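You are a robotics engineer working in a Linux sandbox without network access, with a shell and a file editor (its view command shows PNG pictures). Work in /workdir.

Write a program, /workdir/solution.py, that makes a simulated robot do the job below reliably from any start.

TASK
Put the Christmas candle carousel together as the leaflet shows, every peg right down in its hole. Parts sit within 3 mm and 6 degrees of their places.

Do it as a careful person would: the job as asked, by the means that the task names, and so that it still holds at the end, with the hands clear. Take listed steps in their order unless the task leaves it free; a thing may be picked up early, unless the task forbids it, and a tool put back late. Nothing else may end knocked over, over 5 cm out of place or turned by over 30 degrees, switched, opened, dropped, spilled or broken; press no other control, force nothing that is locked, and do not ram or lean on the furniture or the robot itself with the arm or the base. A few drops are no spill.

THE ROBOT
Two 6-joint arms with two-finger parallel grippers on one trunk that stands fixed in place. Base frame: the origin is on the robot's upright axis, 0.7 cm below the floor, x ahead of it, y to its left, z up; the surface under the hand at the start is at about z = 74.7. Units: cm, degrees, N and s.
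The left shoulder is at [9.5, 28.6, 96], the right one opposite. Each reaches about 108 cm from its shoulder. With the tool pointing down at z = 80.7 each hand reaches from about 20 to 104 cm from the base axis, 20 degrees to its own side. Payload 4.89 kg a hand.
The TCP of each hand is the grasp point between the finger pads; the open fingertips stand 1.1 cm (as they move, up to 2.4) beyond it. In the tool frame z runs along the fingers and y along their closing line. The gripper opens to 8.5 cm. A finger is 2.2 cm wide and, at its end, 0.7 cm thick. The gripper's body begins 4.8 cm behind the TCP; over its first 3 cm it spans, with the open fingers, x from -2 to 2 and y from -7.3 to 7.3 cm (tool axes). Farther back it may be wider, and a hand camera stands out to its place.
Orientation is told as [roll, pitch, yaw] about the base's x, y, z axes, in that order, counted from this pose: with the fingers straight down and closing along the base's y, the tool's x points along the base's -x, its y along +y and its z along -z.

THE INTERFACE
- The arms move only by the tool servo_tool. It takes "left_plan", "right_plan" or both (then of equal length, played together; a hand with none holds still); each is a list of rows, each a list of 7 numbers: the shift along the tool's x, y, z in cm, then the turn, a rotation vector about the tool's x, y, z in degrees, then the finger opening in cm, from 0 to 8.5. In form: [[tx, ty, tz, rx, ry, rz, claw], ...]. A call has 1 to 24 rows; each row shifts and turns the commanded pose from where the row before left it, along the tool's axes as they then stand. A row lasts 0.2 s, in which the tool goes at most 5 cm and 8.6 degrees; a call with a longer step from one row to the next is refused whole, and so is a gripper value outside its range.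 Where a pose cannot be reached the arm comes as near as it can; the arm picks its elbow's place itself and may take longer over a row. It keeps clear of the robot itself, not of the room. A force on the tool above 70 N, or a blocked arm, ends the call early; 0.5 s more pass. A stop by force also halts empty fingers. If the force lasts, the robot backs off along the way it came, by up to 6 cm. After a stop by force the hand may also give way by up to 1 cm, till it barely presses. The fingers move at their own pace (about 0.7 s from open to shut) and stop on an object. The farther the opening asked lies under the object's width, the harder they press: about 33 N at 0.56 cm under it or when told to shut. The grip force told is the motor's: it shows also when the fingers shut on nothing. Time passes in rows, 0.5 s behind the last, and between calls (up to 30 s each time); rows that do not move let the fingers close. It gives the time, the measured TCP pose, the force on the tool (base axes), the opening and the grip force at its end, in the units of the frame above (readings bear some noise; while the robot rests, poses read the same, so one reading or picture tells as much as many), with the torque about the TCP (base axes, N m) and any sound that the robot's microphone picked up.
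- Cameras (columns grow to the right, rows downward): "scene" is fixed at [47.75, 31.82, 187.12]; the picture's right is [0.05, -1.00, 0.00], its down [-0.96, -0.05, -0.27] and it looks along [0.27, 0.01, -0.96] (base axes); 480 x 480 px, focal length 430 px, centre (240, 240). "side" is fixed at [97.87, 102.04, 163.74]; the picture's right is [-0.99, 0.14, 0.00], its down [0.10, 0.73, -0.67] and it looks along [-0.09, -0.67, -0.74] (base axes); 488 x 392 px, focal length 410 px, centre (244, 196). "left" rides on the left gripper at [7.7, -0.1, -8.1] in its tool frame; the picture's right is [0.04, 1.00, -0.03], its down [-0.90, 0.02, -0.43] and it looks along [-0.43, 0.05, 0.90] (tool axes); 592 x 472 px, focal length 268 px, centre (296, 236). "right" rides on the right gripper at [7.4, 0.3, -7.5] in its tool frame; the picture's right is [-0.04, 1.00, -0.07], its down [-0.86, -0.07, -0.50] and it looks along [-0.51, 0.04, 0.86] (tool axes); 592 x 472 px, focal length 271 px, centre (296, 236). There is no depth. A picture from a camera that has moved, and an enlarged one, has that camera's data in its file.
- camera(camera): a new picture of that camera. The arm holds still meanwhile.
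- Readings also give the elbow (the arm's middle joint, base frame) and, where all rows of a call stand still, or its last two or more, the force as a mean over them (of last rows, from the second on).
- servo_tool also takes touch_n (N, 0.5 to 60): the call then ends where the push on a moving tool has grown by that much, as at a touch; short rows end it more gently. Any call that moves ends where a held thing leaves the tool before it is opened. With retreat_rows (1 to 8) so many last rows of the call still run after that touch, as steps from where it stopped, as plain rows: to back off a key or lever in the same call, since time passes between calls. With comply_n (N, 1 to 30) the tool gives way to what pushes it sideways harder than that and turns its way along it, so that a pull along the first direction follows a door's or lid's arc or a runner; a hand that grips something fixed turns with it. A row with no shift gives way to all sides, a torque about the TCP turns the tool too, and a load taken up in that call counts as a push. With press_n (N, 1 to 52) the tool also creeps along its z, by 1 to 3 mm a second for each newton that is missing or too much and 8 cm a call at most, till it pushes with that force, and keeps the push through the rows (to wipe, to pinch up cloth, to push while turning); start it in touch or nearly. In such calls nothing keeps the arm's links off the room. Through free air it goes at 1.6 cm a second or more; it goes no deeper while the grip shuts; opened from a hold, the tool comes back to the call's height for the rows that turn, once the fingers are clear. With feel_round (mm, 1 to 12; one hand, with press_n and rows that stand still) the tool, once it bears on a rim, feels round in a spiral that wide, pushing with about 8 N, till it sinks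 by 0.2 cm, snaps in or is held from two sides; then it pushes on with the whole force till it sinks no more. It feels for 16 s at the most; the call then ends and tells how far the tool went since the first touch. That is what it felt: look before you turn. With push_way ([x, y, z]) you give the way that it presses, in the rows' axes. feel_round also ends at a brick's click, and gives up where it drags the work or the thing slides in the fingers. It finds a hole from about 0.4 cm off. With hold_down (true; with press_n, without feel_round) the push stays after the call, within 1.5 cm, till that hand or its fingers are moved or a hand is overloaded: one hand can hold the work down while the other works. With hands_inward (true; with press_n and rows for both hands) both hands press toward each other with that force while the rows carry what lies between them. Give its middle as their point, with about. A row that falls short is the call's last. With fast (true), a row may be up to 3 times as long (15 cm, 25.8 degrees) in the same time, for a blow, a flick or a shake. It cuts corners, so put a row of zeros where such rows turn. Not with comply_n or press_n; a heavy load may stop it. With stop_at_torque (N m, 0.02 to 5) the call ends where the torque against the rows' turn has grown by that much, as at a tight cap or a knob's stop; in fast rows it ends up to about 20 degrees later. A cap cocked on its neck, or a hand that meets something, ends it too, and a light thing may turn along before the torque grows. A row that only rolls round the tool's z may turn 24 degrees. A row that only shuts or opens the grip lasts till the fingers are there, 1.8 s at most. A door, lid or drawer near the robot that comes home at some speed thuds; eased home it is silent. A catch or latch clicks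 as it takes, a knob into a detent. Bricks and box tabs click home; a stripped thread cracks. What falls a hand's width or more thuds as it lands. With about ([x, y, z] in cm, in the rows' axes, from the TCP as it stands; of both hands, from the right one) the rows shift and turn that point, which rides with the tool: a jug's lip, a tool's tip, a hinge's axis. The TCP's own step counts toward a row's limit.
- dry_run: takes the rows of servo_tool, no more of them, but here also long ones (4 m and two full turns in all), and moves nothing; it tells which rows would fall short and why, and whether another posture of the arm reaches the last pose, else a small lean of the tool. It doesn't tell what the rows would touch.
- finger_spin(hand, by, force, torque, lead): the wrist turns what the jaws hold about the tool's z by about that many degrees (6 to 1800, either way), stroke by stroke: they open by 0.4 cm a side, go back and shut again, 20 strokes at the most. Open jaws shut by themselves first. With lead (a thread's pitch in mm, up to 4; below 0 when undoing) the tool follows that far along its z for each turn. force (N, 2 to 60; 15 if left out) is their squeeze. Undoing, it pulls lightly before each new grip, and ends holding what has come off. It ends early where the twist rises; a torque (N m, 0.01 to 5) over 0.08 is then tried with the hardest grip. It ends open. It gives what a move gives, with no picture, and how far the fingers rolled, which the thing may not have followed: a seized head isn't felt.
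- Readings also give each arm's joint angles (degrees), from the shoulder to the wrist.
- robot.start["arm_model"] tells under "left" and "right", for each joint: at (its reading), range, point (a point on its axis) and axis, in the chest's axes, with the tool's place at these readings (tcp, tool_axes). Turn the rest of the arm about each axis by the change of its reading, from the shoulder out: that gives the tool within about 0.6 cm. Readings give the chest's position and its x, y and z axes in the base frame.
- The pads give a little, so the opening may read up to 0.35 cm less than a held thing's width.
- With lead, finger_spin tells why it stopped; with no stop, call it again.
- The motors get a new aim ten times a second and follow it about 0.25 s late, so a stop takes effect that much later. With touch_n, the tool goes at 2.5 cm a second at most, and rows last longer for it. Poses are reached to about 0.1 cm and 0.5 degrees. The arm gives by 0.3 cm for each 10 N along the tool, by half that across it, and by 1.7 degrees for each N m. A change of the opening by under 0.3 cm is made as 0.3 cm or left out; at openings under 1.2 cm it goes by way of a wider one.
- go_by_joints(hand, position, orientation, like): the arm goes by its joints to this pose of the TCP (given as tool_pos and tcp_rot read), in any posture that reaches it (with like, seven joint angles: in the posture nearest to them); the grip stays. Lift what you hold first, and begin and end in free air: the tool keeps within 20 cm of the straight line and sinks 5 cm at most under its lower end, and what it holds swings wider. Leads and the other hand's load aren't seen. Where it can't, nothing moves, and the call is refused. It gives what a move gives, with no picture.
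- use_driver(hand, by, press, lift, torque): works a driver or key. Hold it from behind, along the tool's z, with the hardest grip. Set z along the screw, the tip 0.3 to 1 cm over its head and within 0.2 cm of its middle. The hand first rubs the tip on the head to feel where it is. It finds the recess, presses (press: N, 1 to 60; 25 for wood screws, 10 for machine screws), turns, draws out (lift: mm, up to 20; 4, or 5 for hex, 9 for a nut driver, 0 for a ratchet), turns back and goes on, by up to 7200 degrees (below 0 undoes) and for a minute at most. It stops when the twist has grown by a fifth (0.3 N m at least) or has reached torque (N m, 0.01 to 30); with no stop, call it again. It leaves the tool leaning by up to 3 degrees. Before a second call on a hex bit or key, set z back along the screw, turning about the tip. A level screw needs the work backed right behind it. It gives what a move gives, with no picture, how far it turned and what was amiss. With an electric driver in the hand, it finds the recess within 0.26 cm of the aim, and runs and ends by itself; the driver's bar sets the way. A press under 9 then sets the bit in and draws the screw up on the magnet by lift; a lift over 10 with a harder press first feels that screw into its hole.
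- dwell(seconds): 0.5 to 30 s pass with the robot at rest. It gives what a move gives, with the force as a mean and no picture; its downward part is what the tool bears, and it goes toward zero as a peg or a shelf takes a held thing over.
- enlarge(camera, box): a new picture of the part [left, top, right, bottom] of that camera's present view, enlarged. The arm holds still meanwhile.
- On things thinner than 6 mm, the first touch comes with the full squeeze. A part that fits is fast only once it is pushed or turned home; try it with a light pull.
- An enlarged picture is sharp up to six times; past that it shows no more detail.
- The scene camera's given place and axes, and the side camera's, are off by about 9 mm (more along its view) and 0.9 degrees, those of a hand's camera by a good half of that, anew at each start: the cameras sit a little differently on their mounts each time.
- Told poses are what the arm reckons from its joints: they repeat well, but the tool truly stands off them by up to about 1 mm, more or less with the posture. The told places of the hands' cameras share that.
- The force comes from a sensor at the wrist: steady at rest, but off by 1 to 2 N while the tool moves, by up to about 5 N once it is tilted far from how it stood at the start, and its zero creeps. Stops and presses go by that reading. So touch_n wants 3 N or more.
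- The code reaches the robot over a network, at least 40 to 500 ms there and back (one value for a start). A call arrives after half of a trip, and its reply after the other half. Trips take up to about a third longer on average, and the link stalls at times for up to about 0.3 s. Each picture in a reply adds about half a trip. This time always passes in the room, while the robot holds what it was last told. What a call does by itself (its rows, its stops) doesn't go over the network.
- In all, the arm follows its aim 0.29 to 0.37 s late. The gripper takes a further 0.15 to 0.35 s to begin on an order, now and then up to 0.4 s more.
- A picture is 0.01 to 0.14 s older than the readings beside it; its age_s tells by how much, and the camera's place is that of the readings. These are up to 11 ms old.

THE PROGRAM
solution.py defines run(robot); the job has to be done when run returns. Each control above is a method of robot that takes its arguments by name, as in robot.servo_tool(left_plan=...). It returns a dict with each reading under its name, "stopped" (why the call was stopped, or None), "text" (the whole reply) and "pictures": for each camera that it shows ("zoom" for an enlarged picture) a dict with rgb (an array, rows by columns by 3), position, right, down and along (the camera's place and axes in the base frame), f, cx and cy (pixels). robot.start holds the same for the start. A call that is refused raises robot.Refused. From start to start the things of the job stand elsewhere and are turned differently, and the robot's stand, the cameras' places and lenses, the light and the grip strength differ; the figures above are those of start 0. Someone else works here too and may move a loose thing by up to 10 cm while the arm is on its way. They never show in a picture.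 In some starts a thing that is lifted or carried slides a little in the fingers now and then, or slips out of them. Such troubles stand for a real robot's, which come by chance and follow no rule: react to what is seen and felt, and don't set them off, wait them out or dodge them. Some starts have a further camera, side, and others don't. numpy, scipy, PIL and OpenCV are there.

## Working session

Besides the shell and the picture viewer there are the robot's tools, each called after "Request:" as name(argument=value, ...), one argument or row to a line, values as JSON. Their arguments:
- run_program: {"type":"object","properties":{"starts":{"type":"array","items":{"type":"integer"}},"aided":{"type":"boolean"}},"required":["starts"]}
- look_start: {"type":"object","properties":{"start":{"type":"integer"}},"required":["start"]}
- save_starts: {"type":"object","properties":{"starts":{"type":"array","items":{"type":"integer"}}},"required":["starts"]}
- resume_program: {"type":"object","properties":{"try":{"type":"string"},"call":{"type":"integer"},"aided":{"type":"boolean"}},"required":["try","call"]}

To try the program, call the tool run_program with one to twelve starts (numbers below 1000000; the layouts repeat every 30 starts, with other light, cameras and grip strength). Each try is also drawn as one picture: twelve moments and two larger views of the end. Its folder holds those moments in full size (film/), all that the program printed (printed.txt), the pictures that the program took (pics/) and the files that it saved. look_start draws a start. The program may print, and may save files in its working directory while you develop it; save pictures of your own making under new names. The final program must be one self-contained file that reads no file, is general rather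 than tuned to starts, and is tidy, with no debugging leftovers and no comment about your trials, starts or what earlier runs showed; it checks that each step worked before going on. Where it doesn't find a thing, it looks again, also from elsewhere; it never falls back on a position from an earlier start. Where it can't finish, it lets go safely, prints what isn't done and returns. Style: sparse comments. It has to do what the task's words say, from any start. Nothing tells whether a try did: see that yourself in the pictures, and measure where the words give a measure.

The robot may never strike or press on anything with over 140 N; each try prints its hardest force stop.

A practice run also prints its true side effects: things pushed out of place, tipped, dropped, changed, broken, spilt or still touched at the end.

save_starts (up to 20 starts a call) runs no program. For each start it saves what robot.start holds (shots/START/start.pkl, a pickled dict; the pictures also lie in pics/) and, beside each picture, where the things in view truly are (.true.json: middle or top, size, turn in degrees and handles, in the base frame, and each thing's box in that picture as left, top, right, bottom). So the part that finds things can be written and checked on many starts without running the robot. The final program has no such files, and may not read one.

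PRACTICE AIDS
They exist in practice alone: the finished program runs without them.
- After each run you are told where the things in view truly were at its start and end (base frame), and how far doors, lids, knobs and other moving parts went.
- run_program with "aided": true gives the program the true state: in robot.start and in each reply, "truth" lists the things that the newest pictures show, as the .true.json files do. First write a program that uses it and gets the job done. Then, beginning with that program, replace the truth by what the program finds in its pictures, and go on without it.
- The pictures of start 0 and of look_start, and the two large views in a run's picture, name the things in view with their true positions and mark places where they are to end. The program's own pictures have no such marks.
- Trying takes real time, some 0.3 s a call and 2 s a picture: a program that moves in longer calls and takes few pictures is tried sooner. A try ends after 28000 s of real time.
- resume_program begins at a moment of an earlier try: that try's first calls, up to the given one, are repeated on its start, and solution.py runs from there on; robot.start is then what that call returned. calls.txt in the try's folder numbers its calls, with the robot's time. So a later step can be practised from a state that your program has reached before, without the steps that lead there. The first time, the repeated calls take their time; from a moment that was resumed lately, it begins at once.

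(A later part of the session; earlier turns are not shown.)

View /tmp/mid.png

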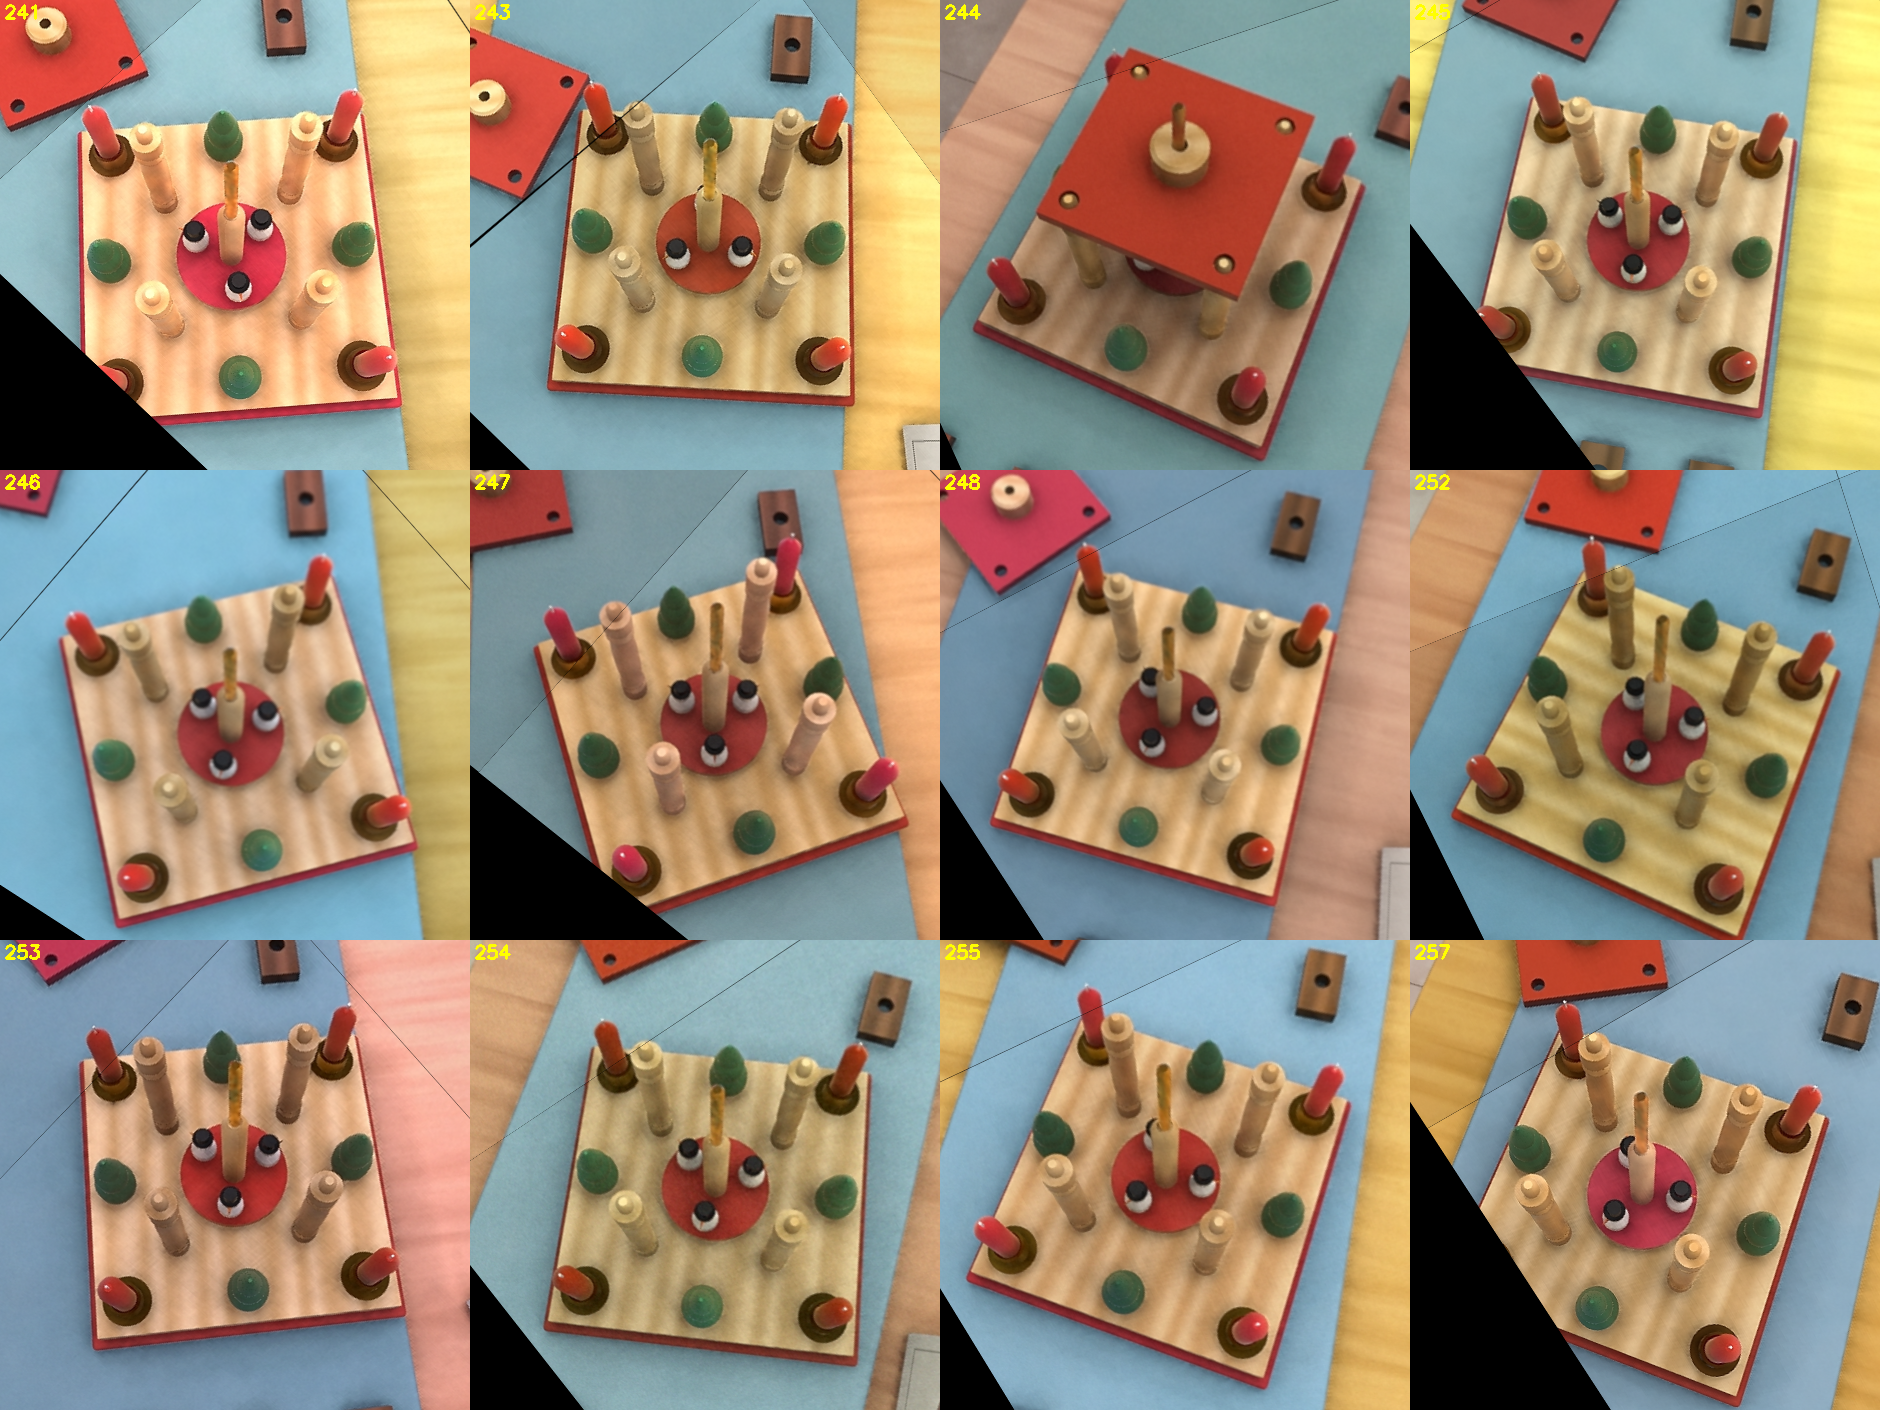

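Request:
run_program(
  starts=[258,261,263,265,266,267,269],
)

```text
start 258: the program ran to its end; ended at 756 s after 523 calls; force stops 0; side effects: none; picture: runs/030_start258/film.png
truly, at the start (base frame, cm): carousel fan middle [111.2, 47.2, 76.9], turned -123.0 degrees; carousel roof middle [87.0, 44.0, 75.7], turned 23.0 degrees; snowman turntable middle [99.1, 32.3, 82.5], turned 123.0 degrees; carousel base middle [85.8, 24.9, 75.4], turned -142.0 degrees; carousel pillar middle [79.7, 8.8, 80.5], turned -138.0 degrees; candle holder middle [73.8, 33.0, 75.8], turned 90.0 degrees; carousel candle middle [75.3, 13.6, 77.6], turned -123.0 degrees; wooden fir tree middle [66.4, 0.1, 77.5], turned 30.0 degrees; carousel pillar middle [74.9, 4.5, 80.5], turned -121.0 degrees; candle holder middle [69.4, 29.1, 75.8], turned 110.0 degrees; carousel candle middle [70.5, 9.2, 77.6], turned 17.0 degrees; wooden fir tree middle [55.5, 7.6, 77.5], turned 40.0 degrees; carousel pillar middle [70.1, 0.1, 80.5], turned -61.0 degrees; candle holder middle [53.1, -1.6, 74.5], turned 91.0 degrees; carousel candle middle [65.8, 4.9, 77.6], turned -84.0 degrees; wooden fir tree middle [59.2, 10.6, 77.5], turned -108.0 degrees
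truly, at the end (base frame, cm): carousel fan middle [82.3, 29.5, 92.4], turned -142.0 degrees; carousel roof middle [82.3, 29.5, 87.3], turned 38.0 degrees; snowman turntable middle [82.3, 29.5, 83.4], turned 131.0 degrees; carousel base middle [82.2, 29.5, 75.4], turned -142.0 degrees; carousel pillar middle [82.9, 34.7, 81.2], turned -61.0 degrees; candle holder middle [81.1, 20.1, 76.7], turned -168.0 degrees; carousel candle middle [83.4, 39.0, 79.8], turned -60.0 degrees; wooden fir tree middle [87.7, 33.7, 78.4], turned 169.0 degrees; carousel pillar middle [87.5, 28.9, 81.2], turned -106.0 degrees; candle holder middle [91.7, 28.4, 76.7], turned 139.0 degrees; carousel candle middle [91.7, 28.3, 79.8], turned 50.0 degrees; wooden fir tree middle [78.0, 34.9, 78.4], turned 12.0 degrees; carousel pillar middle [77.1, 30.1, 81.2], turned -44.0 degrees; candle holder middle [83.4, 39.0, 76.7], turned 127.0 degrees; carousel candle middle [72.8, 30.6, 79.8], turned -66.0 degrees; wooden fir tree middle [86.5, 24.1, 78.4], turned 2.0 degrees
The carousel is complete.

start 261: the program ran to its end; ended at 706 s after 516 calls; force stops 0; side effects: none; picture: runs/030_start261/film.png
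truly, at the start (base frame, cm): carousel fan middle [106.2, 55.6, 77.8], turned -127.0 degrees; carousel roof middle [75.9, 42.4, 76.7], turned 11.0 degrees; snowman turntable middle [96.3, 36.7, 83.8], turned 127.0 degrees; carousel base middle [82.4, 23.6, 76.4], turned -133.0 degrees; carousel pillar middle [74.3, 12.8, 81.5], turned -69.0 degrees; candle holder middle [60.9, 22.0, 76.8], turned -99.0 degrees; carousel candle middle [69.7, 17.5, 78.6], turned 134.0 degrees; wooden fir tree middle [69.1, 26.9, 78.5], turned 80.0 degrees; carousel pillar middle [67.9, 10.3, 81.3], turned 143.0 degrees; candle holder middle [51.9, 25.7, 75.7], turned -151.0 degrees; carousel candle middle [65.0, 12.8, 78.6], turned -26.0 degrees; wooden fir tree middle [45.1, 2.9, 75.4], turned 72.0 degrees; carousel pillar middle [65.0, 3.5, 81.5], turned -135.0 degrees; candle holder middle [38.2, 8.8, 75.7], turned 130.0 degrees; carousel candle middle [60.4, 8.2, 78.6], turned -82.0 degrees; wooden fir tree middle [58.3, 11.5, 78.5], turned -37.0 degrees
truly, at the end (base frame, cm): carousel fan middle [79.4, 26.3, 93.7], turned -151.0 degrees; carousel roof middle [79.4, 26.3, 88.4], turned -43.0 degrees; snowman turntable middle [79.5, 26.3, 84.5], turned 126.0 degrees; carousel base middle [79.4, 26.3, 76.4], turned -133.0 degrees; carousel pillar middle [84.7, 26.5, 82.3], turned -65.0 degrees; candle holder middle [69.8, 26.0, 77.7], turned -90.0 degrees; carousel candle middle [69.7, 26.0, 80.8], turned 128.0 degrees; wooden fir tree middle [84.2, 31.5, 79.4], turned -11.0 degrees; carousel pillar middle [79.3, 31.7, 82.3], turned -124.0 degrees; candle holder middle [79.7, 16.6, 77.7], turned -52.0 degrees; carousel candle middle [89.0, 26.6, 80.8], turned -36.0 degrees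; wooden fir tree middle [74.3, 31.2, 79.4], turned 159.0 degrees; carousel pillar middle [74.1, 26.1, 82.3], turned -117.0 degrees; candle holder middle [89.1, 26.6, 77.7], turned 131.0 degrees; carousel candle middle [79.7, 16.7, 80.8], turned -116.0 degrees; wooden fir tree middle [74.6, 21.2, 79.4], turned 42.0 degrees
The carousel is complete.

start 263: the program ran to its end; ended at 848 s after 465 calls; force stops 0; side effects: none; picture: runs/030_start263/film.png
truly, at the start (base frame, cm): carousel fan middle [108.0, 50.8, 76.9], turned -10.0 degrees; carousel roof middle [79.5, 51.2, 75.8], turned -7.0 degrees; snowman turntable middle [92.9, 43.6, 82.6], turned 162.0 degrees; carousel base middle [82.0, 29.7, 75.5], turned -124.0 degrees; carousel pillar middle [73.1, 12.3, 80.3], turned -94.0 degrees; candle holder middle [60.7, 31.3, 75.9], turned 64.0 degrees; carousel candle middle [67.6, 18.8, 77.6], turned 105.0 degrees; wooden fir tree middle [61.2, 38.5, 76.4], turned 170.0 degrees; carousel pillar middle [67.4, 9.7, 80.5], turned 113.0 degrees; candle holder middle [41.6, 12.8, 75.9], turned 148.0 degrees; carousel candle middle [61.8, 16.7, 77.6], turned -105.0 degrees; wooden fir tree middle [73.2, 42.8, 77.5], turned 129.0 degrees; carousel pillar middle [62.8, 5.2, 80.5], turned -136.0 degrees; candle holder middle [47.6, 0.9, 74.8], turned 49.0 degrees; carousel candle middle [58.3, 9.9, 77.6], turned -136.0 degrees; wooden fir tree middle [51.9, -5.4, 76.4], turned -126.0 degrees
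truly, at the end (base frame, cm): carousel fan middle [80.3, 30.8, 92.5], turned -16.0 degrees; carousel roof middle [80.3, 30.9, 87.3], turned -34.0 degrees; snowman turntable middle [80.3, 30.8, 83.5], turned 157.0 degrees; carousel base middle [80.3, 30.8, 75.5], turned -124.0 degrees; carousel pillar middle [79.4, 35.9, 81.3], turned -154.0 degrees; candle holder middle [82.1, 21.4, 76.8], turned 150.0 degrees; carousel candle middle [78.6, 40.1, 79.8], turned -168.0 degrees; wooden fir tree middle [76.4, 25.1, 78.4], turned -138.0 degrees; carousel pillar middle [85.5, 31.8, 81.3], turned 132.0 degrees; candle holder middle [78.6, 40.1, 76.8], turned 96.0 degrees; carousel candle middle [71.0, 29.0, 79.8], turned -92.0 degrees; wooden fir tree middle [86.1, 26.9, 78.4], turned -100.0 degrees; carousel pillar middle [81.3, 25.7, 81.3], turned 177.0 degrees; candle holder middle [89.7, 32.6, 76.8], turned 156.0 degrees; carousel candle middle [82.1, 21.4, 79.8], turned -153.0 degrees; wooden fir tree middle [74.6, 34.7, 78.4], turned -119.0 degrees
The carousel is complete.

start 265: the program ran to its end; ended at 775 s after 432 calls; force stops 0; side effects: none; picture: runs/030_start265/film.png
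truly, at the start (base frame, cm): carousel fan middle [102.1, 55.6, 76.6], turned -84.0 degrees; carousel roof middle [84.7, 47.7, 75.4], turned 158.0 degrees; snowman turntable middle [94.8, 34.8, 82.5], turned 27.0 degrees; carousel base middle [78.1, 29.3, 75.2], turned -131.0 degrees; carousel pillar middle [72.1, 12.9, 80.4], turned 85.0 degrees; candle holder middle [66.4, 36.4, 75.5], turned -10.0 degrees; carousel candle middle [67.0, 17.3, 77.4], turned 77.0 degrees; wooden fir tree middle [45.9, 6.7, 77.3], turned -10.0 degrees; carousel pillar middle [67.6, 7.9, 80.4], turned -131.0 degrees; candle holder middle [53.9, 27.2, 75.5], turned 57.0 degrees; carousel candle middle [60.9, 13.9, 77.4], turned -115.0 degrees; wooden fir tree middle [36.2, 8.3, 76.1], turned 5.0 degrees; carousel pillar middle [63.2, 2.8, 80.4], turned -153.0 degrees; candle holder middle [40.5, 4.2, 74.1], turned -51.0 degrees; carousel candle middle [58.2, 7.2, 77.4], turned 89.0 degrees; wooden fir tree middle [61.4, 29.6, 77.3], turned 159.0 degrees
truly, at the end (base frame, cm): carousel fan middle [78.1, 29.3, 92.8], turned -95.0 degrees; carousel roof middle [78.2, 29.3, 87.4], turned 139.0 degrees; snowman turntable middle [78.1, 29.3, 83.4], turned 20.0 degrees; carousel base middle [78.1, 29.3, 75.2], turned -131.0 degrees; carousel pillar middle [78.5, 23.9, 81.2], turned 30.0 degrees; candle holder middle [77.4, 39.2, 76.5], turned -47.0 degrees; carousel candle middle [77.5, 39.2, 79.7], turned 160.0 degrees; wooden fir tree middle [82.8, 34.7, 78.2], turned -119.0 degrees; carousel pillar middle [83.5, 29.7, 81.2], turned -111.0 degrees; candle holder middle [78.8, 19.4, 76.5], turned 137.0 degrees; carousel candle middle [88.0, 29.9, 79.7], turned -120.0 degrees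; wooden fir tree middle [83.5, 24.6, 78.2], turned 168.0 degrees; carousel pillar middle [72.7, 28.9, 81.2], turned -135.0 degrees; candle holder middle [88.0, 30.0, 76.5], turned -65.0 degrees; carousel candle middle [68.3, 28.7, 79.7], turned 109.0 degrees; wooden fir tree middle [72.7, 34.0, 78.2], turned 118.0 degrees
The carousel is complete.

start 266: the program ran to its end; ended at 774 s after 454 calls; force stops 0; side effects: none; picture: runs/030_start266/film.png
truly, at the start (base frame, cm): carousel fan middle [106.7, 52.9, 77.3], turned -20.0 degrees; carousel roof middle [93.7, 65.6, 76.1], turned 24.0 degrees; snowman turntable middle [89.7, 44.6, 83.5], turned 117.0 degrees; carousel base middle [78.3, 34.9, 75.8], turned -127.0 degrees; carousel pillar middle [73.5, 16.6, 81.3], turned 84.0 degrees; candle holder middle [78.3, 19.1, 76.2], turned -35.0 degrees; carousel candle middle [69.6, 19.0, 78.1], turned -121.0 degrees; wooden fir tree middle [41.4, 14.7, 78.0], turned -53.0 degrees; carousel pillar middle [69.1, 11.2, 81.3], turned -129.0 degrees; candle holder middle [45.8, 24.6, 75.0], turned 73.0 degrees; carousel candle middle [63.7, 15.6, 78.1], turned -132.0 degrees; wooden fir tree middle [62.7, 41.4, 78.0], turned 122.0 degrees; carousel pillar middle [64.7, 5.7, 81.3], turned -8.0 degrees; candle holder middle [49.8, -1.0, 74.7], turned 136.0 degrees; carousel candle middle [57.5, 11.4, 78.1], turned 120.0 degrees; wooden fir tree middle [45.0, 7.9, 78.0], turned 34.0 degrees
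truly, at the end (base frame, cm): carousel fan middle [78.3, 34.9, 94.2], turned -19.0 degrees; carousel roof middle [78.3, 34.8, 88.6], turned 53.0 degrees; snowman turntable middle [78.3, 34.8, 84.4], turned 107.0 degrees; carousel base middle [78.3, 34.8, 75.8], turned -127.0 degrees; carousel pillar middle [72.7, 34.0, 82.1], turned 102.0 degrees; candle holder middle [68.1, 33.4, 77.2], turned -78.0 degrees; carousel candle middle [76.7, 45.1, 80.5], turned 166.0 degrees; wooden fir tree middle [84.3, 30.4, 79.0], turned 114.0 degrees; carousel pillar middle [83.9, 35.7, 82.1], turned -107.0 degrees; candle holder middle [76.8, 45.0, 77.2], turned 171.0 degrees; carousel candle middle [79.8, 24.7, 80.5], turned -36.0 degrees; wooden fir tree middle [72.3, 39.3, 79.0], turned 77.0 degrees; carousel pillar middle [77.5, 40.4, 82.1], turned 92.0 degrees; candle holder middle [79.8, 24.7, 77.2], turned 5.0 degrees; carousel candle middle [68.1, 33.3, 80.5], turned 137.0 degrees; wooden fir tree middle [73.8, 28.9, 79.0], turned 113.0 degrees
The carousel is complete.

start 267: the program ran to its end; ended at 835 s after 556 calls; force stops 0; side effects: none; picture: runs/030_start267/film.png
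truly, at the start (base frame, cm): carousel fan middle [106.5, 63.8, 76.7], turned 58.0 degrees; carousel roof middle [75.9, 60.7, 75.6], turned 63.0 degrees; snowman turntable middle [88.4, 48.6, 82.9], turned -7.0 degrees; carousel base middle [77.7, 36.9, 75.3], turned -130.0 degrees; carousel pillar middle [71.9, 19.8, 80.7], turned -145.0 degrees; candle holder middle [67.6, 45.2, 75.6], turned 91.0 degrees; carousel candle middle [66.6, 24.2, 77.5], turned -123.0 degrees; wooden fir tree middle [53.2, 37.0, 76.2], turned 73.0 degrees; carousel pillar middle [67.5, 14.4, 80.7], turned 166.0 degrees; candle holder middle [63.4, 42.7, 75.6], turned 26.0 degrees; carousel candle middle [64.0, 17.5, 77.5], turned -75.0 degrees; wooden fir tree middle [53.8, 12.4, 76.1], turned -145.0 degrees; carousel pillar middle [63.1, 9.0, 80.7], turned 50.0 degrees; candle holder middle [36.4, 12.5, 74.2], turned -92.0 degrees; carousel candle middle [57.7, 13.5, 77.5], turned 127.0 degrees; wooden fir tree middle [77.2, 10.5, 74.2], turned -165.0 degrees
truly, at the end (base frame, cm): carousel fan middle [77.7, 37.0, 93.6], turned 69.0 degrees; carousel roof middle [77.7, 37.0, 88.0], turned 51.0 degrees; snowman turntable middle [77.7, 37.0, 83.8], turned -16.0 degrees; carousel base middle [77.7, 37.0, 75.3], turned -130.0 degrees; carousel pillar middle [72.2, 36.5, 81.5], turned -127.0 degrees; candle holder middle [67.5, 36.0, 76.6], turned 118.0 degrees; carousel candle middle [67.5, 36.0, 79.9], turned -121.0 degrees; wooden fir tree middle [83.5, 32.2, 78.4], turned -117.0 degrees; carousel pillar middle [83.3, 37.5, 81.5], turned -168.0 degrees; candle holder middle [78.7, 26.7, 76.6], turned 83.0 degrees; carousel candle middle [78.8, 26.7, 79.9], turned 30.0 degrees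; wooden fir tree middle [82.5, 42.7, 78.4], turned 106.0 degrees; carousel pillar middle [77.2, 42.6, 81.5], turned 150.0 degrees; candle holder middle [88.0, 38.0, 76.6], turned -128.0 degrees; carousel candle middle [88.0, 38.0, 79.9], turned 174.0 degrees; wooden fir tree middle [73.0, 31.2, 78.4], turned 24.0 degrees
Looking again: the turntable has slipped out of the fingers
Looking again: the roof has slipped out of the fingers
The carousel is complete.

start 269: the program ran to its end; ended at 659 s after 473 calls; force stops 0; side effects: none; picture: runs/030_start269/film.png
truly, at the start (base frame, cm): carousel fan middle [101.3, 65.1, 76.9], turned 136.0 degrees; carousel roof middle [70.7, 45.1, 75.6], turned -67.0 degrees; snowman turntable middle [99.8, 37.5, 82.6], turned 62.0 degrees; carousel base middle [80.2, 30.6, 75.5], turned -126.0 degrees; carousel pillar middle [76.5, 12.3, 80.4], turned -87.0 degrees; candle holder middle [60.1, 30.9, 75.8], turned 148.0 degrees; carousel candle middle [70.5, 18.7, 77.6], turned -151.0 degrees; wooden fir tree middle [77.9, 16.7, 77.5], turned -174.0 degrees; carousel pillar middle [70.9, 9.5, 80.6], turned -132.0 degrees; candle holder middle [60.9, 22.3, 75.8], turned 20.0 degrees; carousel candle middle [66.1, 13.9, 77.6], turned 6.0 degrees; wooden fir tree middle [46.5, 7.2, 77.5], turned 38.0 degrees; carousel pillar middle [66.5, 4.6, 80.6], turned -132.0 degrees; candle holder middle [49.4, -0.9, 74.7], turned -61.0 degrees; carousel candle middle [61.7, 9.1, 77.6], turned -132.0 degrees; wooden fir tree middle [46.9, 18.6, 76.4], turned 54.0 degrees
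truly, at the end (base frame, cm): carousel fan middle [80.2, 30.7, 92.6], turned 108.0 degrees; carousel roof middle [80.2, 30.6, 87.4], turned -126.0 degrees; snowman turntable middle [80.2, 30.6, 83.5], turned 70.0 degrees; carousel base middle [80.2, 30.6, 75.5], turned -126.0 degrees; carousel pillar middle [85.4, 31.4, 81.3], turned -72.0 degrees; candle holder middle [70.7, 29.1, 76.8], turned 143.0 degrees; carousel candle middle [78.8, 40.1, 79.8], turned 162.0 degrees; wooden fir tree middle [76.1, 25.0, 78.4], turned -168.0 degrees; carousel pillar middle [75.0, 29.8, 81.3], turned -107.0 degrees; candle holder middle [81.7, 21.1, 76.8], turned 113.0 degrees; carousel candle middle [81.7, 21.1, 79.8], turned -34.0 degrees; wooden fir tree middle [85.9, 26.5, 78.4], turned 141.0 degrees; carousel pillar middle [79.4, 35.8, 81.3], turned 179.0 degrees; candle holder middle [78.8, 40.1, 76.8], turned -99.0 degrees; carousel candle middle [89.8, 32.0, 79.8], turned -131.0 degrees; wooden fir tree middle [84.3, 36.2, 78.4], turned -31.0 degrees
Looking again: the holder has slipped out of the fingers
The carousel is complete.
```

```bash
cd /workdir && sed -n 1,30p solution.py; sed -n 1196,1490p solution.py
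```

```text
"""Assembles the candle carousel with the left hand while the right hand's camera watches from the side."""
import itertools
from functools import cached_property, lru_cache

import cv2
import numpy as np
from scipy import ndimage
from scipy.optimize import least_squares, linear_sum_assignment
from scipy.spatial import ConvexHull
from scipy.spatial.transform import Rotation

UP = np.array([0.0, 0.0, 1.0])
DOWNWARD = np.diag([-1.0, 1.0, -1.0])
RANDOM = np.random.default_rng(0)


class Setback(Exception):
    """A step did not work out."""


# ---------------------------------------------------------------- geometry

def norm(v):
    return np.linalg.norm(v, axis=-1)


def span(v):
    """The level part of a length."""
    return norm(v[..., :2])

# ---------------------------------------------------------------- the job

PARKED, HELPER_PARKED = pose((36, 66, 108), DOWNWARD), pose((45, -38, 109), DOWNWARD)
# About where a board on the table has its top; the cameras then measure it.
ROUGH_HEIGHT = 77.5
# Survey views in the mat's frame: the point looked at, the eye, and the hand's turn.
SURVEY = (((15, -4, 0), (8, 26, 42), -88), ((-25, -4, 0), (-20, 24, 42), -88), ((-25, -4, 0), (-48, 4, 44), -28),
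          ((18, 0, 0), (-12, -4, 42), -48), ((-22, 0, 0), (-6, -6, 46), -158))
# Views round the base, for finding the camera's error: bearing, distance, height, and the hand's turn.
CIRCUIT = ((90, 19, 33, -90), (180, 6, 34, -150), (180, 26, 31, 0), (-130, 20, 34, 100))
# For a change of grip: how far up each part the right hand's fingers come, and its width there.
FEET = {"turntable": (0.85, 0.93), "pillar": (2.1, 1.5), "tree": (0.82, 0.76),
        "holder": (0.82, 0.76), "candle": (2, 1.34)}
HOPS = [np.zeros(3), *heading(np.array([0, 180, 60, 240, 120, 300])) * 0.22]
PATIENCE = 10


def around(point, radius):
    return point + grid([-radius, radius], [-radius, radius], [0])


class Job:
    def __init__(self, robot):
        self.arm, self.helper = Arm(robot, "left"), Arm(robot, "right")
        self.wrist = Camera(robot, "left", self.arm)
        self.observer = Camera(robot, "right", self.helper, 0.06)
        self.scene = Camera(robot, "scene", doubt=0.06)
        self.bench, self.top, self.lookout, self.bad_spots = None, None, None, []

    def terrain(self, *without, raised=0):
        things = self.bench.things + [self.lookout, self.helper.hand]
        return Terrain([thing for thing in things if thing not in without], self.bench.floor + raised)

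    def post_helper(self):
        """Sends the right hand to its lookout, and notes the space that the left arm has to leave it."""
        for aside in range(30):
            target, eye = apply(self.bench.mat.T, [(-18, -3, 12), (-77, -17 - aside, 31)])
            ahead, right = unit(target - eye), unit(np.cross(UP, target - eye))
            tool = pose(eye, np.c_[right, np.cross(ahead, right), ahead]) @ inverse(self.observer.mount)
            if span(self.helper.posture(tool)[2][1] - self.helper.shoulder) > 17:
                break
        self.lookout = Thing(Shape("lookout", [("grey", lathe((-30, 13), (-5, 13), (6, 9)))]), tool)
        self.helper.go(tool)

    def look_from(self, target, eye, yaw, terrain):
        """Takes the hand's camera as near to the eye point as is free and within reach."""
        for _ in range(80):
            R = swing(-UP, target - eye) @ turn(UP * yaw) @ DOWNWARD @ turn([0, 12, 0])
            goal = pose(eye - R @ self.wrist.mount[:3, 3], R)
            angles, spare, joints = self.arm.posture(goal)
            if spare < 1:
                eye = eye - heading(angles[0])
            elif self.arm.cramped(angles, joints):
                eye = eye + heading(angles[0])
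            elif abs(angles[3]) > 160:
                yaw -= 10 * np.sign(angles[3])
            elif terrain.gaps(self.arm.body(goal[None], WIDE_OPEN))[0, -1] < 2:
                eye = eye + UP
            else:
                return self.arm.travel(goal, terrain, WIDE_OPEN)
        raise Setback("there is no free point of view")

    def overviews(self, terrain, each=lambda: None):
        """Views of the whole table from the hand's camera, never twice from quite the same places."""
        mat, views = self.bench.mat.T, []
        for target, eye, yaw in SURVEY:
            eye = eye + RANDOM.uniform(-3, 3, 3) * [1, 1, 0]
            self.look_from(apply(mat, target), apply(mat, eye), yaw + bearing(mat[:3, 0]), terrain)
            views.append(self.wrist.shoot(zoom=2))
            each()
        return views

    def work_area(self):
        return apply(self.bench.mat.T, grid([-58, 50], [-28, 24], [-1, 14]))

    def search_views(self, top):
        yield top
        for target in grid([80, 60], [30, 0, 55], [ROUGH_HEIGHT]):
            eye = target + RANDOM.uniform([-18, -8, 44], [-6, 8, 48])
            self.look_from(target, eye, 0, Terrain([], ROUGH_HEIGHT + 25))
            yield self.wrist.shoot(zoom=2)

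    def rough_bench(self, top):
        for view in self.search_views(top):
            holes = find_holes(view, ROUGH_HEIGHT)
            if holes is not None:
                bench = Bench(*board_guess(view, holes, ROUGH_HEIGHT))
                bench.find_mat([view])
                bench.find_leaflet([top])
                return bench
        raise Setback("the base is not found")

    def get_acquainted(self):
        """Finds everything for the first time and corrects the three cameras by the base's holes."""
        self.helper.go(HELPER_PARKED)
        self.arm.travel(PARKED, Terrain([], ROUGH_HEIGHT + 16))
        self.wrist.error = self.scene.error = self.observer.error = np.eye(4)
        top = self.scene.shoot(zoom=3)
        rough = self.bench = self.rough_bench(top)
        self.post_helper()
        above_all = self.terrain(raised=20 if rough.leaflet else 28)
        middle, close_ups = rough.base.T[:3, 3], []

        def close_up():
            close_ups.append(self.wrist.shoot(apply(rough.base.T, around(0, 10.5))))

        views = self.overviews(above_all, close_up)
        outward = bearing(middle - self.arm.shoulder)
        for way, distance, height, yaw in CIRCUIT:
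            self.look_from(middle, middle + heading(outward + way) * distance + UP * height, outward + yaw, above_all)
            close_up()
        self.wrist.error, board, scale = calibrate(close_ups, rough.base.T, rough.scale)
        bench = self.bench = Bench(board, scale)
        drift = levelled(board) @ inverse(rough.base.T)
        views = [view.moved(view.T @ self.wrist.error) for view in views]
        bench.mat = Thing(bench.shapes["mat"], drift @ rough.mat.T)
        fit(bench.mat, views, [bench.base], (1.5, 1, 0.6, 0.35, 0.2), (2, 2, 1, 0, 0, 5))
        if bench.mat.support < 0.2:
            raise Setback("the cameras do not agree on the mat")
        views.append(realigned(top.moved(drift @ top.T), joined(bench.fixtures)))
        bench.find_leaflet(views)
        side = self.observer.shoot(self.work_area(), 3)
        views.append(realigned(side, joined([bench.mat, bench.base])))
        bench.find_parts(views)
        everything = joined(bench.things)
        for camera, raw, view in ((self.scene, top, views[-2]), (self.observer, side, views[-1])):
            camera.error = inverse(raw.T) @ aligned(view, everything).T
        self.top = views[-2]

    def survey(self):
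        bench = self.bench
        self.arm.travel(PARKED, self.terrain())
        self.top = self.scene.shoot(self.work_area(), 3)
        views = [self.top, self.observer.shoot(self.work_area(), 3)]
        views += self.overviews(self.terrain(raised=22))
        bench.find_base(views)
        bench.find_parts(views)

    # ------------------------------------------------------------ taking a part and putting it down

    def find_grip(self, part, target=None, without=()):
        """The grip that suits the part and its target, if any, and the pose of the part that it refers to; or None."""
        terrain = self.terrain(part, *without)
        # A part that is only to be shifted may be pinched with the fingertips resting on what lies beside it.
        for leeway in [0] if target else [0, 0.35]:
            source = shifted(part.T, UP * leeway), terrain
            move = best_moves(self.arm, part.shape, [source], [target or source])[1].get((0, 0))
            if move:
                return move[0], shifted(move[1], -UP * leeway)
        return None

    def plan_grip(self, part, target):
        move = self.find_grip(part, target)
        if not move:
            raise Setback(f"the {part.kind} can't be gripped as it lies")
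        grip, part.T = move
        return grip

    def examine(self, part, tool):
        """Finds the part anew from the side of the fingers that are to take it; gives the views."""
        arm, bench = self.arm, self.bench
        aside = unit(tool[:3, 1] * [1, 1, 0])
        aside *= 1 if aside @ (arm.shoulder - part.centre) > 0 else -1
        eye = part.centre + (0.55 * aside + 0.83 * UP) * (22 + part.shape.radius)
        self.look_from(part.centre, eye, arm.posture(tool)[0] @ [1, 0, 0, 1], self.terrain())
        everything = np.vstack([t.points for t in [bench.carousel] + bench.loose])
        views = [self.wrist.shoot(np.vstack([part.points, around(part.centre, 9)])), self.observer.shoot(everything)]
        fit(part, views, bench.things + [arm.hand, self.helper.hand], play=(0.1, 0.1, 0.1, 25, 25, 25))
        if not self.helper.held and not bench.fresh:
            bench.check(views, arm.hand)
        bench.fresh = False
        if part.support < 0.3:
            raise Setback(f"the {part.kind} does not lie as expected")
        return views

    def take(self, part, target=None):
        """Looks at the part twice and grips it."""
        arm, bench = self.arm, self.bench
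        grip = self.plan_grip(part, target)
        views = self.examine(part, part.T @ grip.T)
        grip = self.plan_grip(part, target)
        goal = part.T @ grip.T
        hover = min(part.points[:, 2].max() - apply(goal, gripper(grip.width).points)[:, 2].min(), 5) + 1
        arm.travel(shifted(goal, UP * hover), self.terrain(), grip.width + ROOM_TO_TAKE)
        views.append(self.wrist.shoot(np.vstack([part.points, around(part.centre, 4)])))
        others = [t for t in bench.things if t is not part] + [self.helper.hand]
        fit(part, views, others)
        twin = Thing(part.shape, part.T)
        fit(twin, views[-1:], others, (0.25,), (0.1, 0.1, 0.1, 1, 1, 1))
        if twin.shown > 0.15 and twin.support < 0.25:
            raise Setback(f"the {part.kind} is no longer where it was")
        goal = part.T @ grip.T
        arm.creep(shifted(goal, UP * (hover - 0.4)))
        grip.cost += 1.5
        if arm.creep(goal, 0.5, touch_n=6):
            if arm.tool[2, 3] > goal[2, 3] + 0.4:
                raise Setback("the fingers met something")
            arm.creep(shifted(arm.tool, UP * 0.15))
        arm.seize(part, grip.width)
        grip.cost -= 1.5
        bench.loose.remove(part)

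    def set_down(self, arm, avoid=()):
        """Puts the held part on a free spot the way it lay before, or else back where it was."""
        part = Thing(arm.held.shape, arm.origin)
        foot = np.r_[part.centre[:2], part.points[:, 2].min()]
        spots, room = self.bench.free_spots(self.top, [*avoid, *self.bad_spots])
        room -= span(part.points - foot).max()
        worth = np.minimum(room, 5) - 0.2 * np.maximum(abs(span(spots - self.arm.shoulder) - 68), 12)
        worth += 0.25 * np.minimum(span(spots - self.lookout.T[:3, 3]), 24)
        best = np.argsort(-worth - 100 * (room > 0.5))[:min((room > 0.5).sum(), 1200):40]
        poses = [pose(spot) @ spun(a) @ shifted(part.T, -foot) for spot in spots[best] for a in range(0, 360, 45)]
        terrain = self.terrain() if arm is self.arm else Terrain(self.bench.things + [self.arm.hand], self.bench.floor)
        goal = easiest(arm, terrain, shifted(np.reshape(poses, (-1, 4, 4)), UP * 0.1), ROOM_TO_TAKE)
        part.T = part.T if goal is None else goal
        try:
            arm.travel(shifted(part.T @ inverse(arm.held.T), UP * 2), terrain)
        except Setback:
            self.bad_spots += [part] if arm.held else []
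            raise
        arm.creep(shifted(arm.tool, -UP * 3), 0.3, touch_n=4)
        self.bench.loose.append(arm.let_go())

    def park(self, part, avoid=()):
        former = Thing(part.shape, part.T)
        self.take(part)
        if part.kind == "holder" and part.axis[2] < -0.6:
            self.arm.origin = pose(part.T[:3, 3], turn([0, 100, 0]) @ turn(UP * 180 * (self.arm.held.T[2, 0] < 0)))
        self.set_down(self.arm, [former, *avoid])

    def make_room(self, part):
        """Shifts a part that can't be put in from where it lies, or else a neighbour that is in the way."""
        if self.find_grip(part):
            return self.park(part)
        near = sorted(self.bench.loose, key=lambda other: norm(other.points - part.centre).min())[:4]
        if self.find_grip(part, without=near):
            for other in filter(self.find_grip, near):
                return self.park(other)
        if not self.shove(part, [part]) and not self.shove(part, self.bench.loose):
            raise Setback(f"the {part.kind} can't be gripped")

    def push(self, thing, goal, tool, width, slack):
        """Pushes the thing to its goal from a pose that is slack behind it, or else clears a part out of the way."""
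        arm, ahead = self.arm, heading(bearing((goal - thing.T)[:3, 3]))
        step = (goal @ inverse(thing.T) @ tool - tool)[:3, 3] + ahead * slack
        corners = apply(spun(bearing(step)), grid([1, span(step) + 0.5], [-0.7, 0.7], [0]))
        lane = Thing(Shape("lane", [("grey", np.vstack(thing.points + corners[:, None]))]))
        body = np.vstack(arm.body(np.linspace(tool, shifted(tool, step), 8), width))
        for part in [part for part in self.bench.loose if part is not thing]:
            if Terrain([lane], 0).height(part.points).any() or Terrain([part], 0).gaps(body)[1] < 0.12:
                return self.park(part, [lane, Thing(gripper(WIDE_OPEN), tool)])
        arm.travel(shifted(tool, UP * 2.5), self.terrain(), width)
        if arm.creep(tool, 0.5, touch_n=6) or arm.creep(shifted(tool, step), 0.5, touch_n=18):
            raise Setback(f"the {thing.kind} can't be pushed on")
        arm.creep(shifted(arm.tool, -ahead))
        thing.T = goal
        self.survey()

    def shove(self, part, without):
        """Pushes a part out of a tight place, along the racks or the base's edges; tells whether there was a way."""
        bench, terrain = self.bench, self.terrain(*without)
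        core = apply(part.T, np.outer(np.linspace(0.1, 0.9, 12) * part.shape.height, UP))
        ways = [bearing(thing.T[:3, 0]) + a for thing in (bench.mat, bench.base) for a in range(0, 360, 90)]
        for distance, way in grid(range(3, 24, 2), ways):
            ahead = heading(way)
            lane = np.vstack(np.linspace(core, core + ahead * distance, 12))
            if (terrain.height(lane) > lane[:, 2]).any():
                continue
            frame = pose(core[np.argmin(core @ ahead)]) @ spun(way)
            rear, _, foot = apply(inverse(frame), part.points).min(0)
            spots = [grid([rear - 1.3], np.linspace(-1, 1, 11), [foot + height]) for height in (0.3, 0.7)]
            tool = pushing_pose(self.arm, terrain.swept(ahead * distance), frame, spots, 0, 90)
            there = Thing(part.shape, shifted(part.T, ahead * (distance - 1.5)))
            if tool is not None and self.find_grip(there, without=without):
                self.push(part, shifted(part.T, ahead * distance), tool, 0, 1)
                return True
        return False

    def find_held(self, views, others):
        """Finds the held part in the fingers anew, also if it has slid."""
        arm, others = self.arm, others + [self.arm.hand]
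        part, steady, middle = arm.load, arm.load, pose(arm.held.shape.centre)
        slides = [offset(part.T @ middle, nudged(arm.tool, step) @ arm.held.T @ middle)
                  for step in grid([0, -0.6, 0.6], [0], [0, 0.7, -0.7], [0], [0, -10, 10], [0])]
        refit(part, views, others, slides, 0.6, play=(0.5, 0.1, 0.5, 0.7, 10, 1) if part.kind in ROUND else FREE)
        fit(steady, views, others, (0.25, 0.2), (0.1, 0.1, 0.1, 0.5, 0.7, 0.5))
        if steady.support > part.support - 0.12 and norm(steady.centre - arm.load.centre) < 0.2:
            part = steady
        if part.support < 0.2:
            raise Setback(f"the {part.kind} is not seen in the fingers")
        arm.held.T = inverse(arm.tool) @ part.T

    # ------------------------------------------------------------ changing the grip

    def station(self, kind, back):
```

```bash
cd /workdir && sed -n 1488,1715p solution.py; grep -n "open(\|truth\|import " solution.py
```

```text
    # ------------------------------------------------------------ changing the grip

    def station(self, kind, back):
        """Where a part is held for a change of grip, and the right hand that far back from holding it."""
        shoulder = self.helper.shoulder * [1, 1, 0]
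        way = bearing(apply(self.bench.mat.T, (-28, 3, 0)) - shoulder)
        reach, width = np.multiply(FEET[kind], self.bench.scale)
        place = pose(shoulder + heading(way) * 79 + UP * (self.bench.floor + 32), Arm.attitude(way, 109, 0, 0))
        return place, Thing(gripper(width + ROOM_TO_TAKE), place @ pose(UP * (reach - fingertip(width) - back)))

    def station_site(self, kind):
        place, hand = self.station(kind, 1.5)
        return place, Terrain(self.bench.things + [hand], self.bench.floor)

    def regrip(self, target):
        """Gives the held part to the right hand, foot first, and takes it back in a way that suits the target."""
        arm, helper, kind = self.arm, self.helper, self.arm.held.kind
        place, terrain = self.station_site(kind)
        place = easiest(arm, terrain, alike(arm.held.shape, place), ROOM_TO_LEAVE)
        if place is None:
            raise Setback(f"the {kind} can't be handed over as it is held")
        width, way = FEET[kind][1] * self.bench.scale, self.station(kind, 0)[0][:3, 2]
        arm.travel(shifted(place @ inverse(arm.held.T), way * 10), self.terrain())
        helper.claw = width + ROOM_TO_TAKE
        helper.go(self.station(kind, 8)[1].T, self.station(kind, 4)[1].T)
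        arm.go(place @ inverse(arm.held.T))
        shown = np.vstack([arm.load.points, around(arm.load.centre, 5)])
        self.find_held([self.wrist.shoot(shown), self.observer.shoot(shown)], [helper.hand])
        arm.creep(place @ inverse(arm.held.T))
        if helper.creep(self.station(kind, 0)[1].T, 0.4, touch_n=5):
            helper.creep(shifted(helper.tool, -way * 0.2))
        helper.seize(arm.load, width, 0.6)
        helper.origin = pose(place[:3, 3], DOWNWARD)
        part = arm.let_go()
        self.bench.loose.append(part)
        self.take(part, target)
        helper.let_go()
        self.recall_helper()

    def recall_helper(self):
        helper = self.helper
        if norm(offset(helper.aim, self.lookout.T)) > 3:
            helper.go(helper.aim @ pose(-UP * (8 if helper.aim[2, 2] > -0.9 else 20)), self.lookout.T)

    # ------------------------------------------------------------ putting a part in

    def measure(self, seat):
        """Finds the carousel and the held part anew."""
        arm, bench = self.arm, self.bench
        carousel, part = bench.carousel, arm.load
        shown = np.vstack([part.points, around(apply(bench.base.T, seat[:3, 3] * [1, 1, 0]), 7)])
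        near, side = self.wrist.shoot(shown), self.observer.shoot(shown)
        fit(carousel, [near], bench.loose + [part], play=(0.3, 0.3, 0.04, 0, 0, 1))
        if carousel.shown > 0.03 and carousel.support < 0.3:
            return bench.find_base([self.observer.shoot(self.work_area(), 3), self.wrist.shoot()], [part, arm.hand])
        bench.base.T = carousel.T
        others = bench.loose + [part, arm.hand]
        side = aligned(side, carousel, others, reaches=(0.4, 0.2), play=(0.15, 0.15, 0.15, 0, 0, 0))
        self.find_held([near, side], bench.loose + [carousel])

    def tool_over(self, seat, shift):
        return self.bench.base.T @ shifted(seat, shift) @ inverse(self.arm.held.T)

    def line_up(self, seat, height):
        """Brings the held part to that height over its seat; gives the seat as turned to suit the hand, or None."""
        arm, base = self.arm, self.bench.base
        for _ in range(5):
            terrain = self.terrain()
            turned = easiest(arm, terrain, alike(arm.held.shape, shifted(base.T @ seat, UP * 0.15)), ROOM_TO_LEAVE)
            if turned is None:
                break
            turned = inverse(base.T) @ shifted(turned, -UP * 0.15)
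            arm.travel(self.tool_over(turned, UP * height), terrain)
            self.measure(seat)
            miss = offset(arm.tool, self.tool_over(turned, UP * height))
            if norm(miss[:3]) < 0.6 and norm(miss[3:]) < 5:
                return turned
        return None

    def press_in(self, seat, depth, hops):
        """Lowers the held part till it stops, at each hop in turn; tells whether it went right down."""
        arm = self.arm

        def lower(hop, force):
            arm.creep(self.tool_over(seat, hop - UP * (0.3 + 0.03 * force)), 0.25, touch_n=force)
            return (inverse(self.bench.base.T) @ arm.load.T)[2, 3] - seat[2, 3]

        left = depth
        for hop in hops:
            arm.creep(self.tool_over(seat, hop + UP * (left + 0.4)))
            left = lower(hop, 6)
            if 0.2 < left < min(depth, 1.3) - 0.4:
                left = lower(hop, 20)
            if left < 0.25:
                return True
        return False

    def put_in(self, place):
        arm, bench, kind = self.arm, self.bench, place[0]
        seat, depth = bench.seat(place), STEPS[kind][2] * bench.scale
        for hops in (HOPS[:1], HOPS, HOPS):
            turned = self.line_up(seat, depth + 1.3)
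            if turned is None and kind in FEET:
                self.regrip((bench.base.T @ seat, self.terrain()))
            elif turned is None:
                break
            elif self.press_in(turned, depth, hops):
                bench.seated[place] = turned
                return arm.let_go()
            else:
                arm.creep(self.tool_over(turned, UP * (depth + 1.3)))
        raise Setback(f"the {kind} does not go in")

    def add_part(self):
        """Puts in a part of the first open step, so that the hard parts keep the easy places."""
        bench = self.bench
        kind = bench.open_places[0][0]
        strays = [part for part in bench.loose if bench.on_base(part)]
        parts = [part for part in strays or bench.loose if part.kind == kind]
        if len(parts) < len(strays):
            return self.make_room(max(strays, key=lambda part: part.centre[2]))
        if not parts:
            raise Setback(f"a {kind} is not found")
        places, terrain = [place for place in bench.open_places if place[0] == kind], self.terrain(*strays)
        targets = [(bench.base.T @ bench.seat(place), terrain) for place in places]
        station = [self.station_site(kind)] if kind in FEET else []
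        sources = [(part.T, self.terrain(part)) for part in parts]
        costs = best_moves(self.arm, bench.shapes[kind], sources + station, targets + station)[0]
        direct = costs[:len(parts), :len(places)]
        costs = np.minimum(direct, costs[:-1, -1:] + costs[-1:, :-1]) if station else direct
        pairs = [pair for pair in zip(*linear_sum_assignment(np.minimum(costs, 100))) if np.isfinite(costs[pair])]
        if not pairs:
            return self.make_room(parts[RANDOM.integers(len(parts))])
        i, j = min(pairs, key=lambda pair: costs[pair] - 0.1 * norm(targets[pair[1]][0][:3, 3] - self.arm.shoulder))
        if costs[i, j] < direct[i, j]:
            self.take(parts[i], station[0])
            self.regrip(targets[j])
        else:
            self.take(parts[i], targets[j])
        self.put_in(places[j])

    # ------------------------------------------------------------ bringing the base within reach

    def misplacement(self, T):
        """How far the holes of a base at that pose lie beyond easy reach and beyond the mat."""
        holes = apply(T, PATTERN * self.bench.scale)
        far = span(holes - self.arm.shoulder).max() - 86.5
        overhang = abs(apply(inverse(self.bench.mat.T), holes)[:, 1]).max() - 12 * self.bench.scale
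        return np.hypot(max(far, 0), max(overhang, 0))

    def move_base(self):
        """Pushes the base by one edge, if that brings it to a clearly better place; tells whether it did anything."""
        arm, bench, base = self.arm, self.bench, self.bench.base
        rise = UP * (bench.mat.T[2, 3] + 1.92 * bench.scale - base.T[2, 3])
        mat, fixed = Terrain([bench.mat], bench.floor), self.terrain(*bench.loose)
        least, plan = self.misplacement(base.T) - 1.3, None
        for side in [base.T @ spun(a) for a in range(0, 360, 90) if least > 0]:
            spots = [grid(-9.47 * bench.scale - np.array([1, 1.8]), [0], [-depth]) for depth in (1.1, 0.55)]
            tool = pushing_pose(arm, fixed, side, spots, WIDE_OPEN, 0)
            for distance in range(1, 18 if tool is not None else 0):
                there = shifted(levelled(side), rise) @ pose([distance, 0, 0])
                if mat.gaps(apply(there, base.shape.skin))[1] < -0.3:
                    break
                if self.misplacement(there) + 0.05 * distance < least:
                    least, plan = self.misplacement(there) + 0.05 * distance, (side, tool, distance, there)
        if not plan:
            return False
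        side, tool, distance, there = plan
        fingers = apply(inverse(side) @ tool, gripper(WIDE_OPEN).skin)
        slack = -8.93 * bench.scale - fingers[fingers[:, 2] < 0, 0].max()
        self.push(base, there @ inverse(side) @ base.T, tool, WIDE_OPEN, slack)
        return True

    # ------------------------------------------------------------ the whole

    def free_hands(self):
        if self.helper.held and self.arm.held:
            self.helper.let_go()
        if self.helper.held:
            self.bench.loose.pop()
            self.arm.travel(PARKED, self.terrain())
            self.set_down(self.helper)
        self.recall_helper()
        if self.arm.held:
            self.set_down(self.arm)

    def advance(self):
        """Looks at everything, then builds on till the roof is due or all is in; tells whether all was seen done."""
        if self.top:
            self.free_hands()
            self.survey()
        else:
            self.get_acquainted()
        bench = self.bench
        if not bench.open_places:
            return True
        for _ in range(8):
            if not self.move_base():
                break
        progress = [len(bench.seated)]
        while progress.count(progress[-1]) < 5:
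            self.add_part()
            progress.append(len(bench.seated))
            if not bench.open_places or bench.open_places[0][0] == "roof":
                break
        return False


def run(robot):
    job, done = Job(robot), False
    record, patience = 0, PATIENCE
    troubles = Setback, robot.Refused, ValueError, cv2.error
    while patience and not done:
        try:
            done = job.advance()
        except troubles as trouble:
            print("Looking again:", trouble)
        seated = len(job.bench.seated) if job.top else 0
        record, patience = max(record, seated), PATIENCE if seated > record else patience - 1
    for _ in range(3 if job.top else 0):
        try:
            job.free_hands()
            job.arm.travel(PARKED, job.terrain())
            break
        except troubles as trouble:
            print("The hands are not clear yet:", trouble)
    missing = [kind for kind, _ in (job.bench.open_places if job.top else PLACES)]
    print("The carousel is complete." if done else "Not done: " + (", ".join(missing) or "the last check"))
2:import itertools
3:from functools import cached_property, lru_cache
5:import cv2
6:import numpy as np
7:from scipy import ndimage
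8:from scipy.optimize import least_squares, linear_sum_assignment
9:from scipy.spatial import ConvexHull
10:from scipy.spatial.transform import Rotation
```

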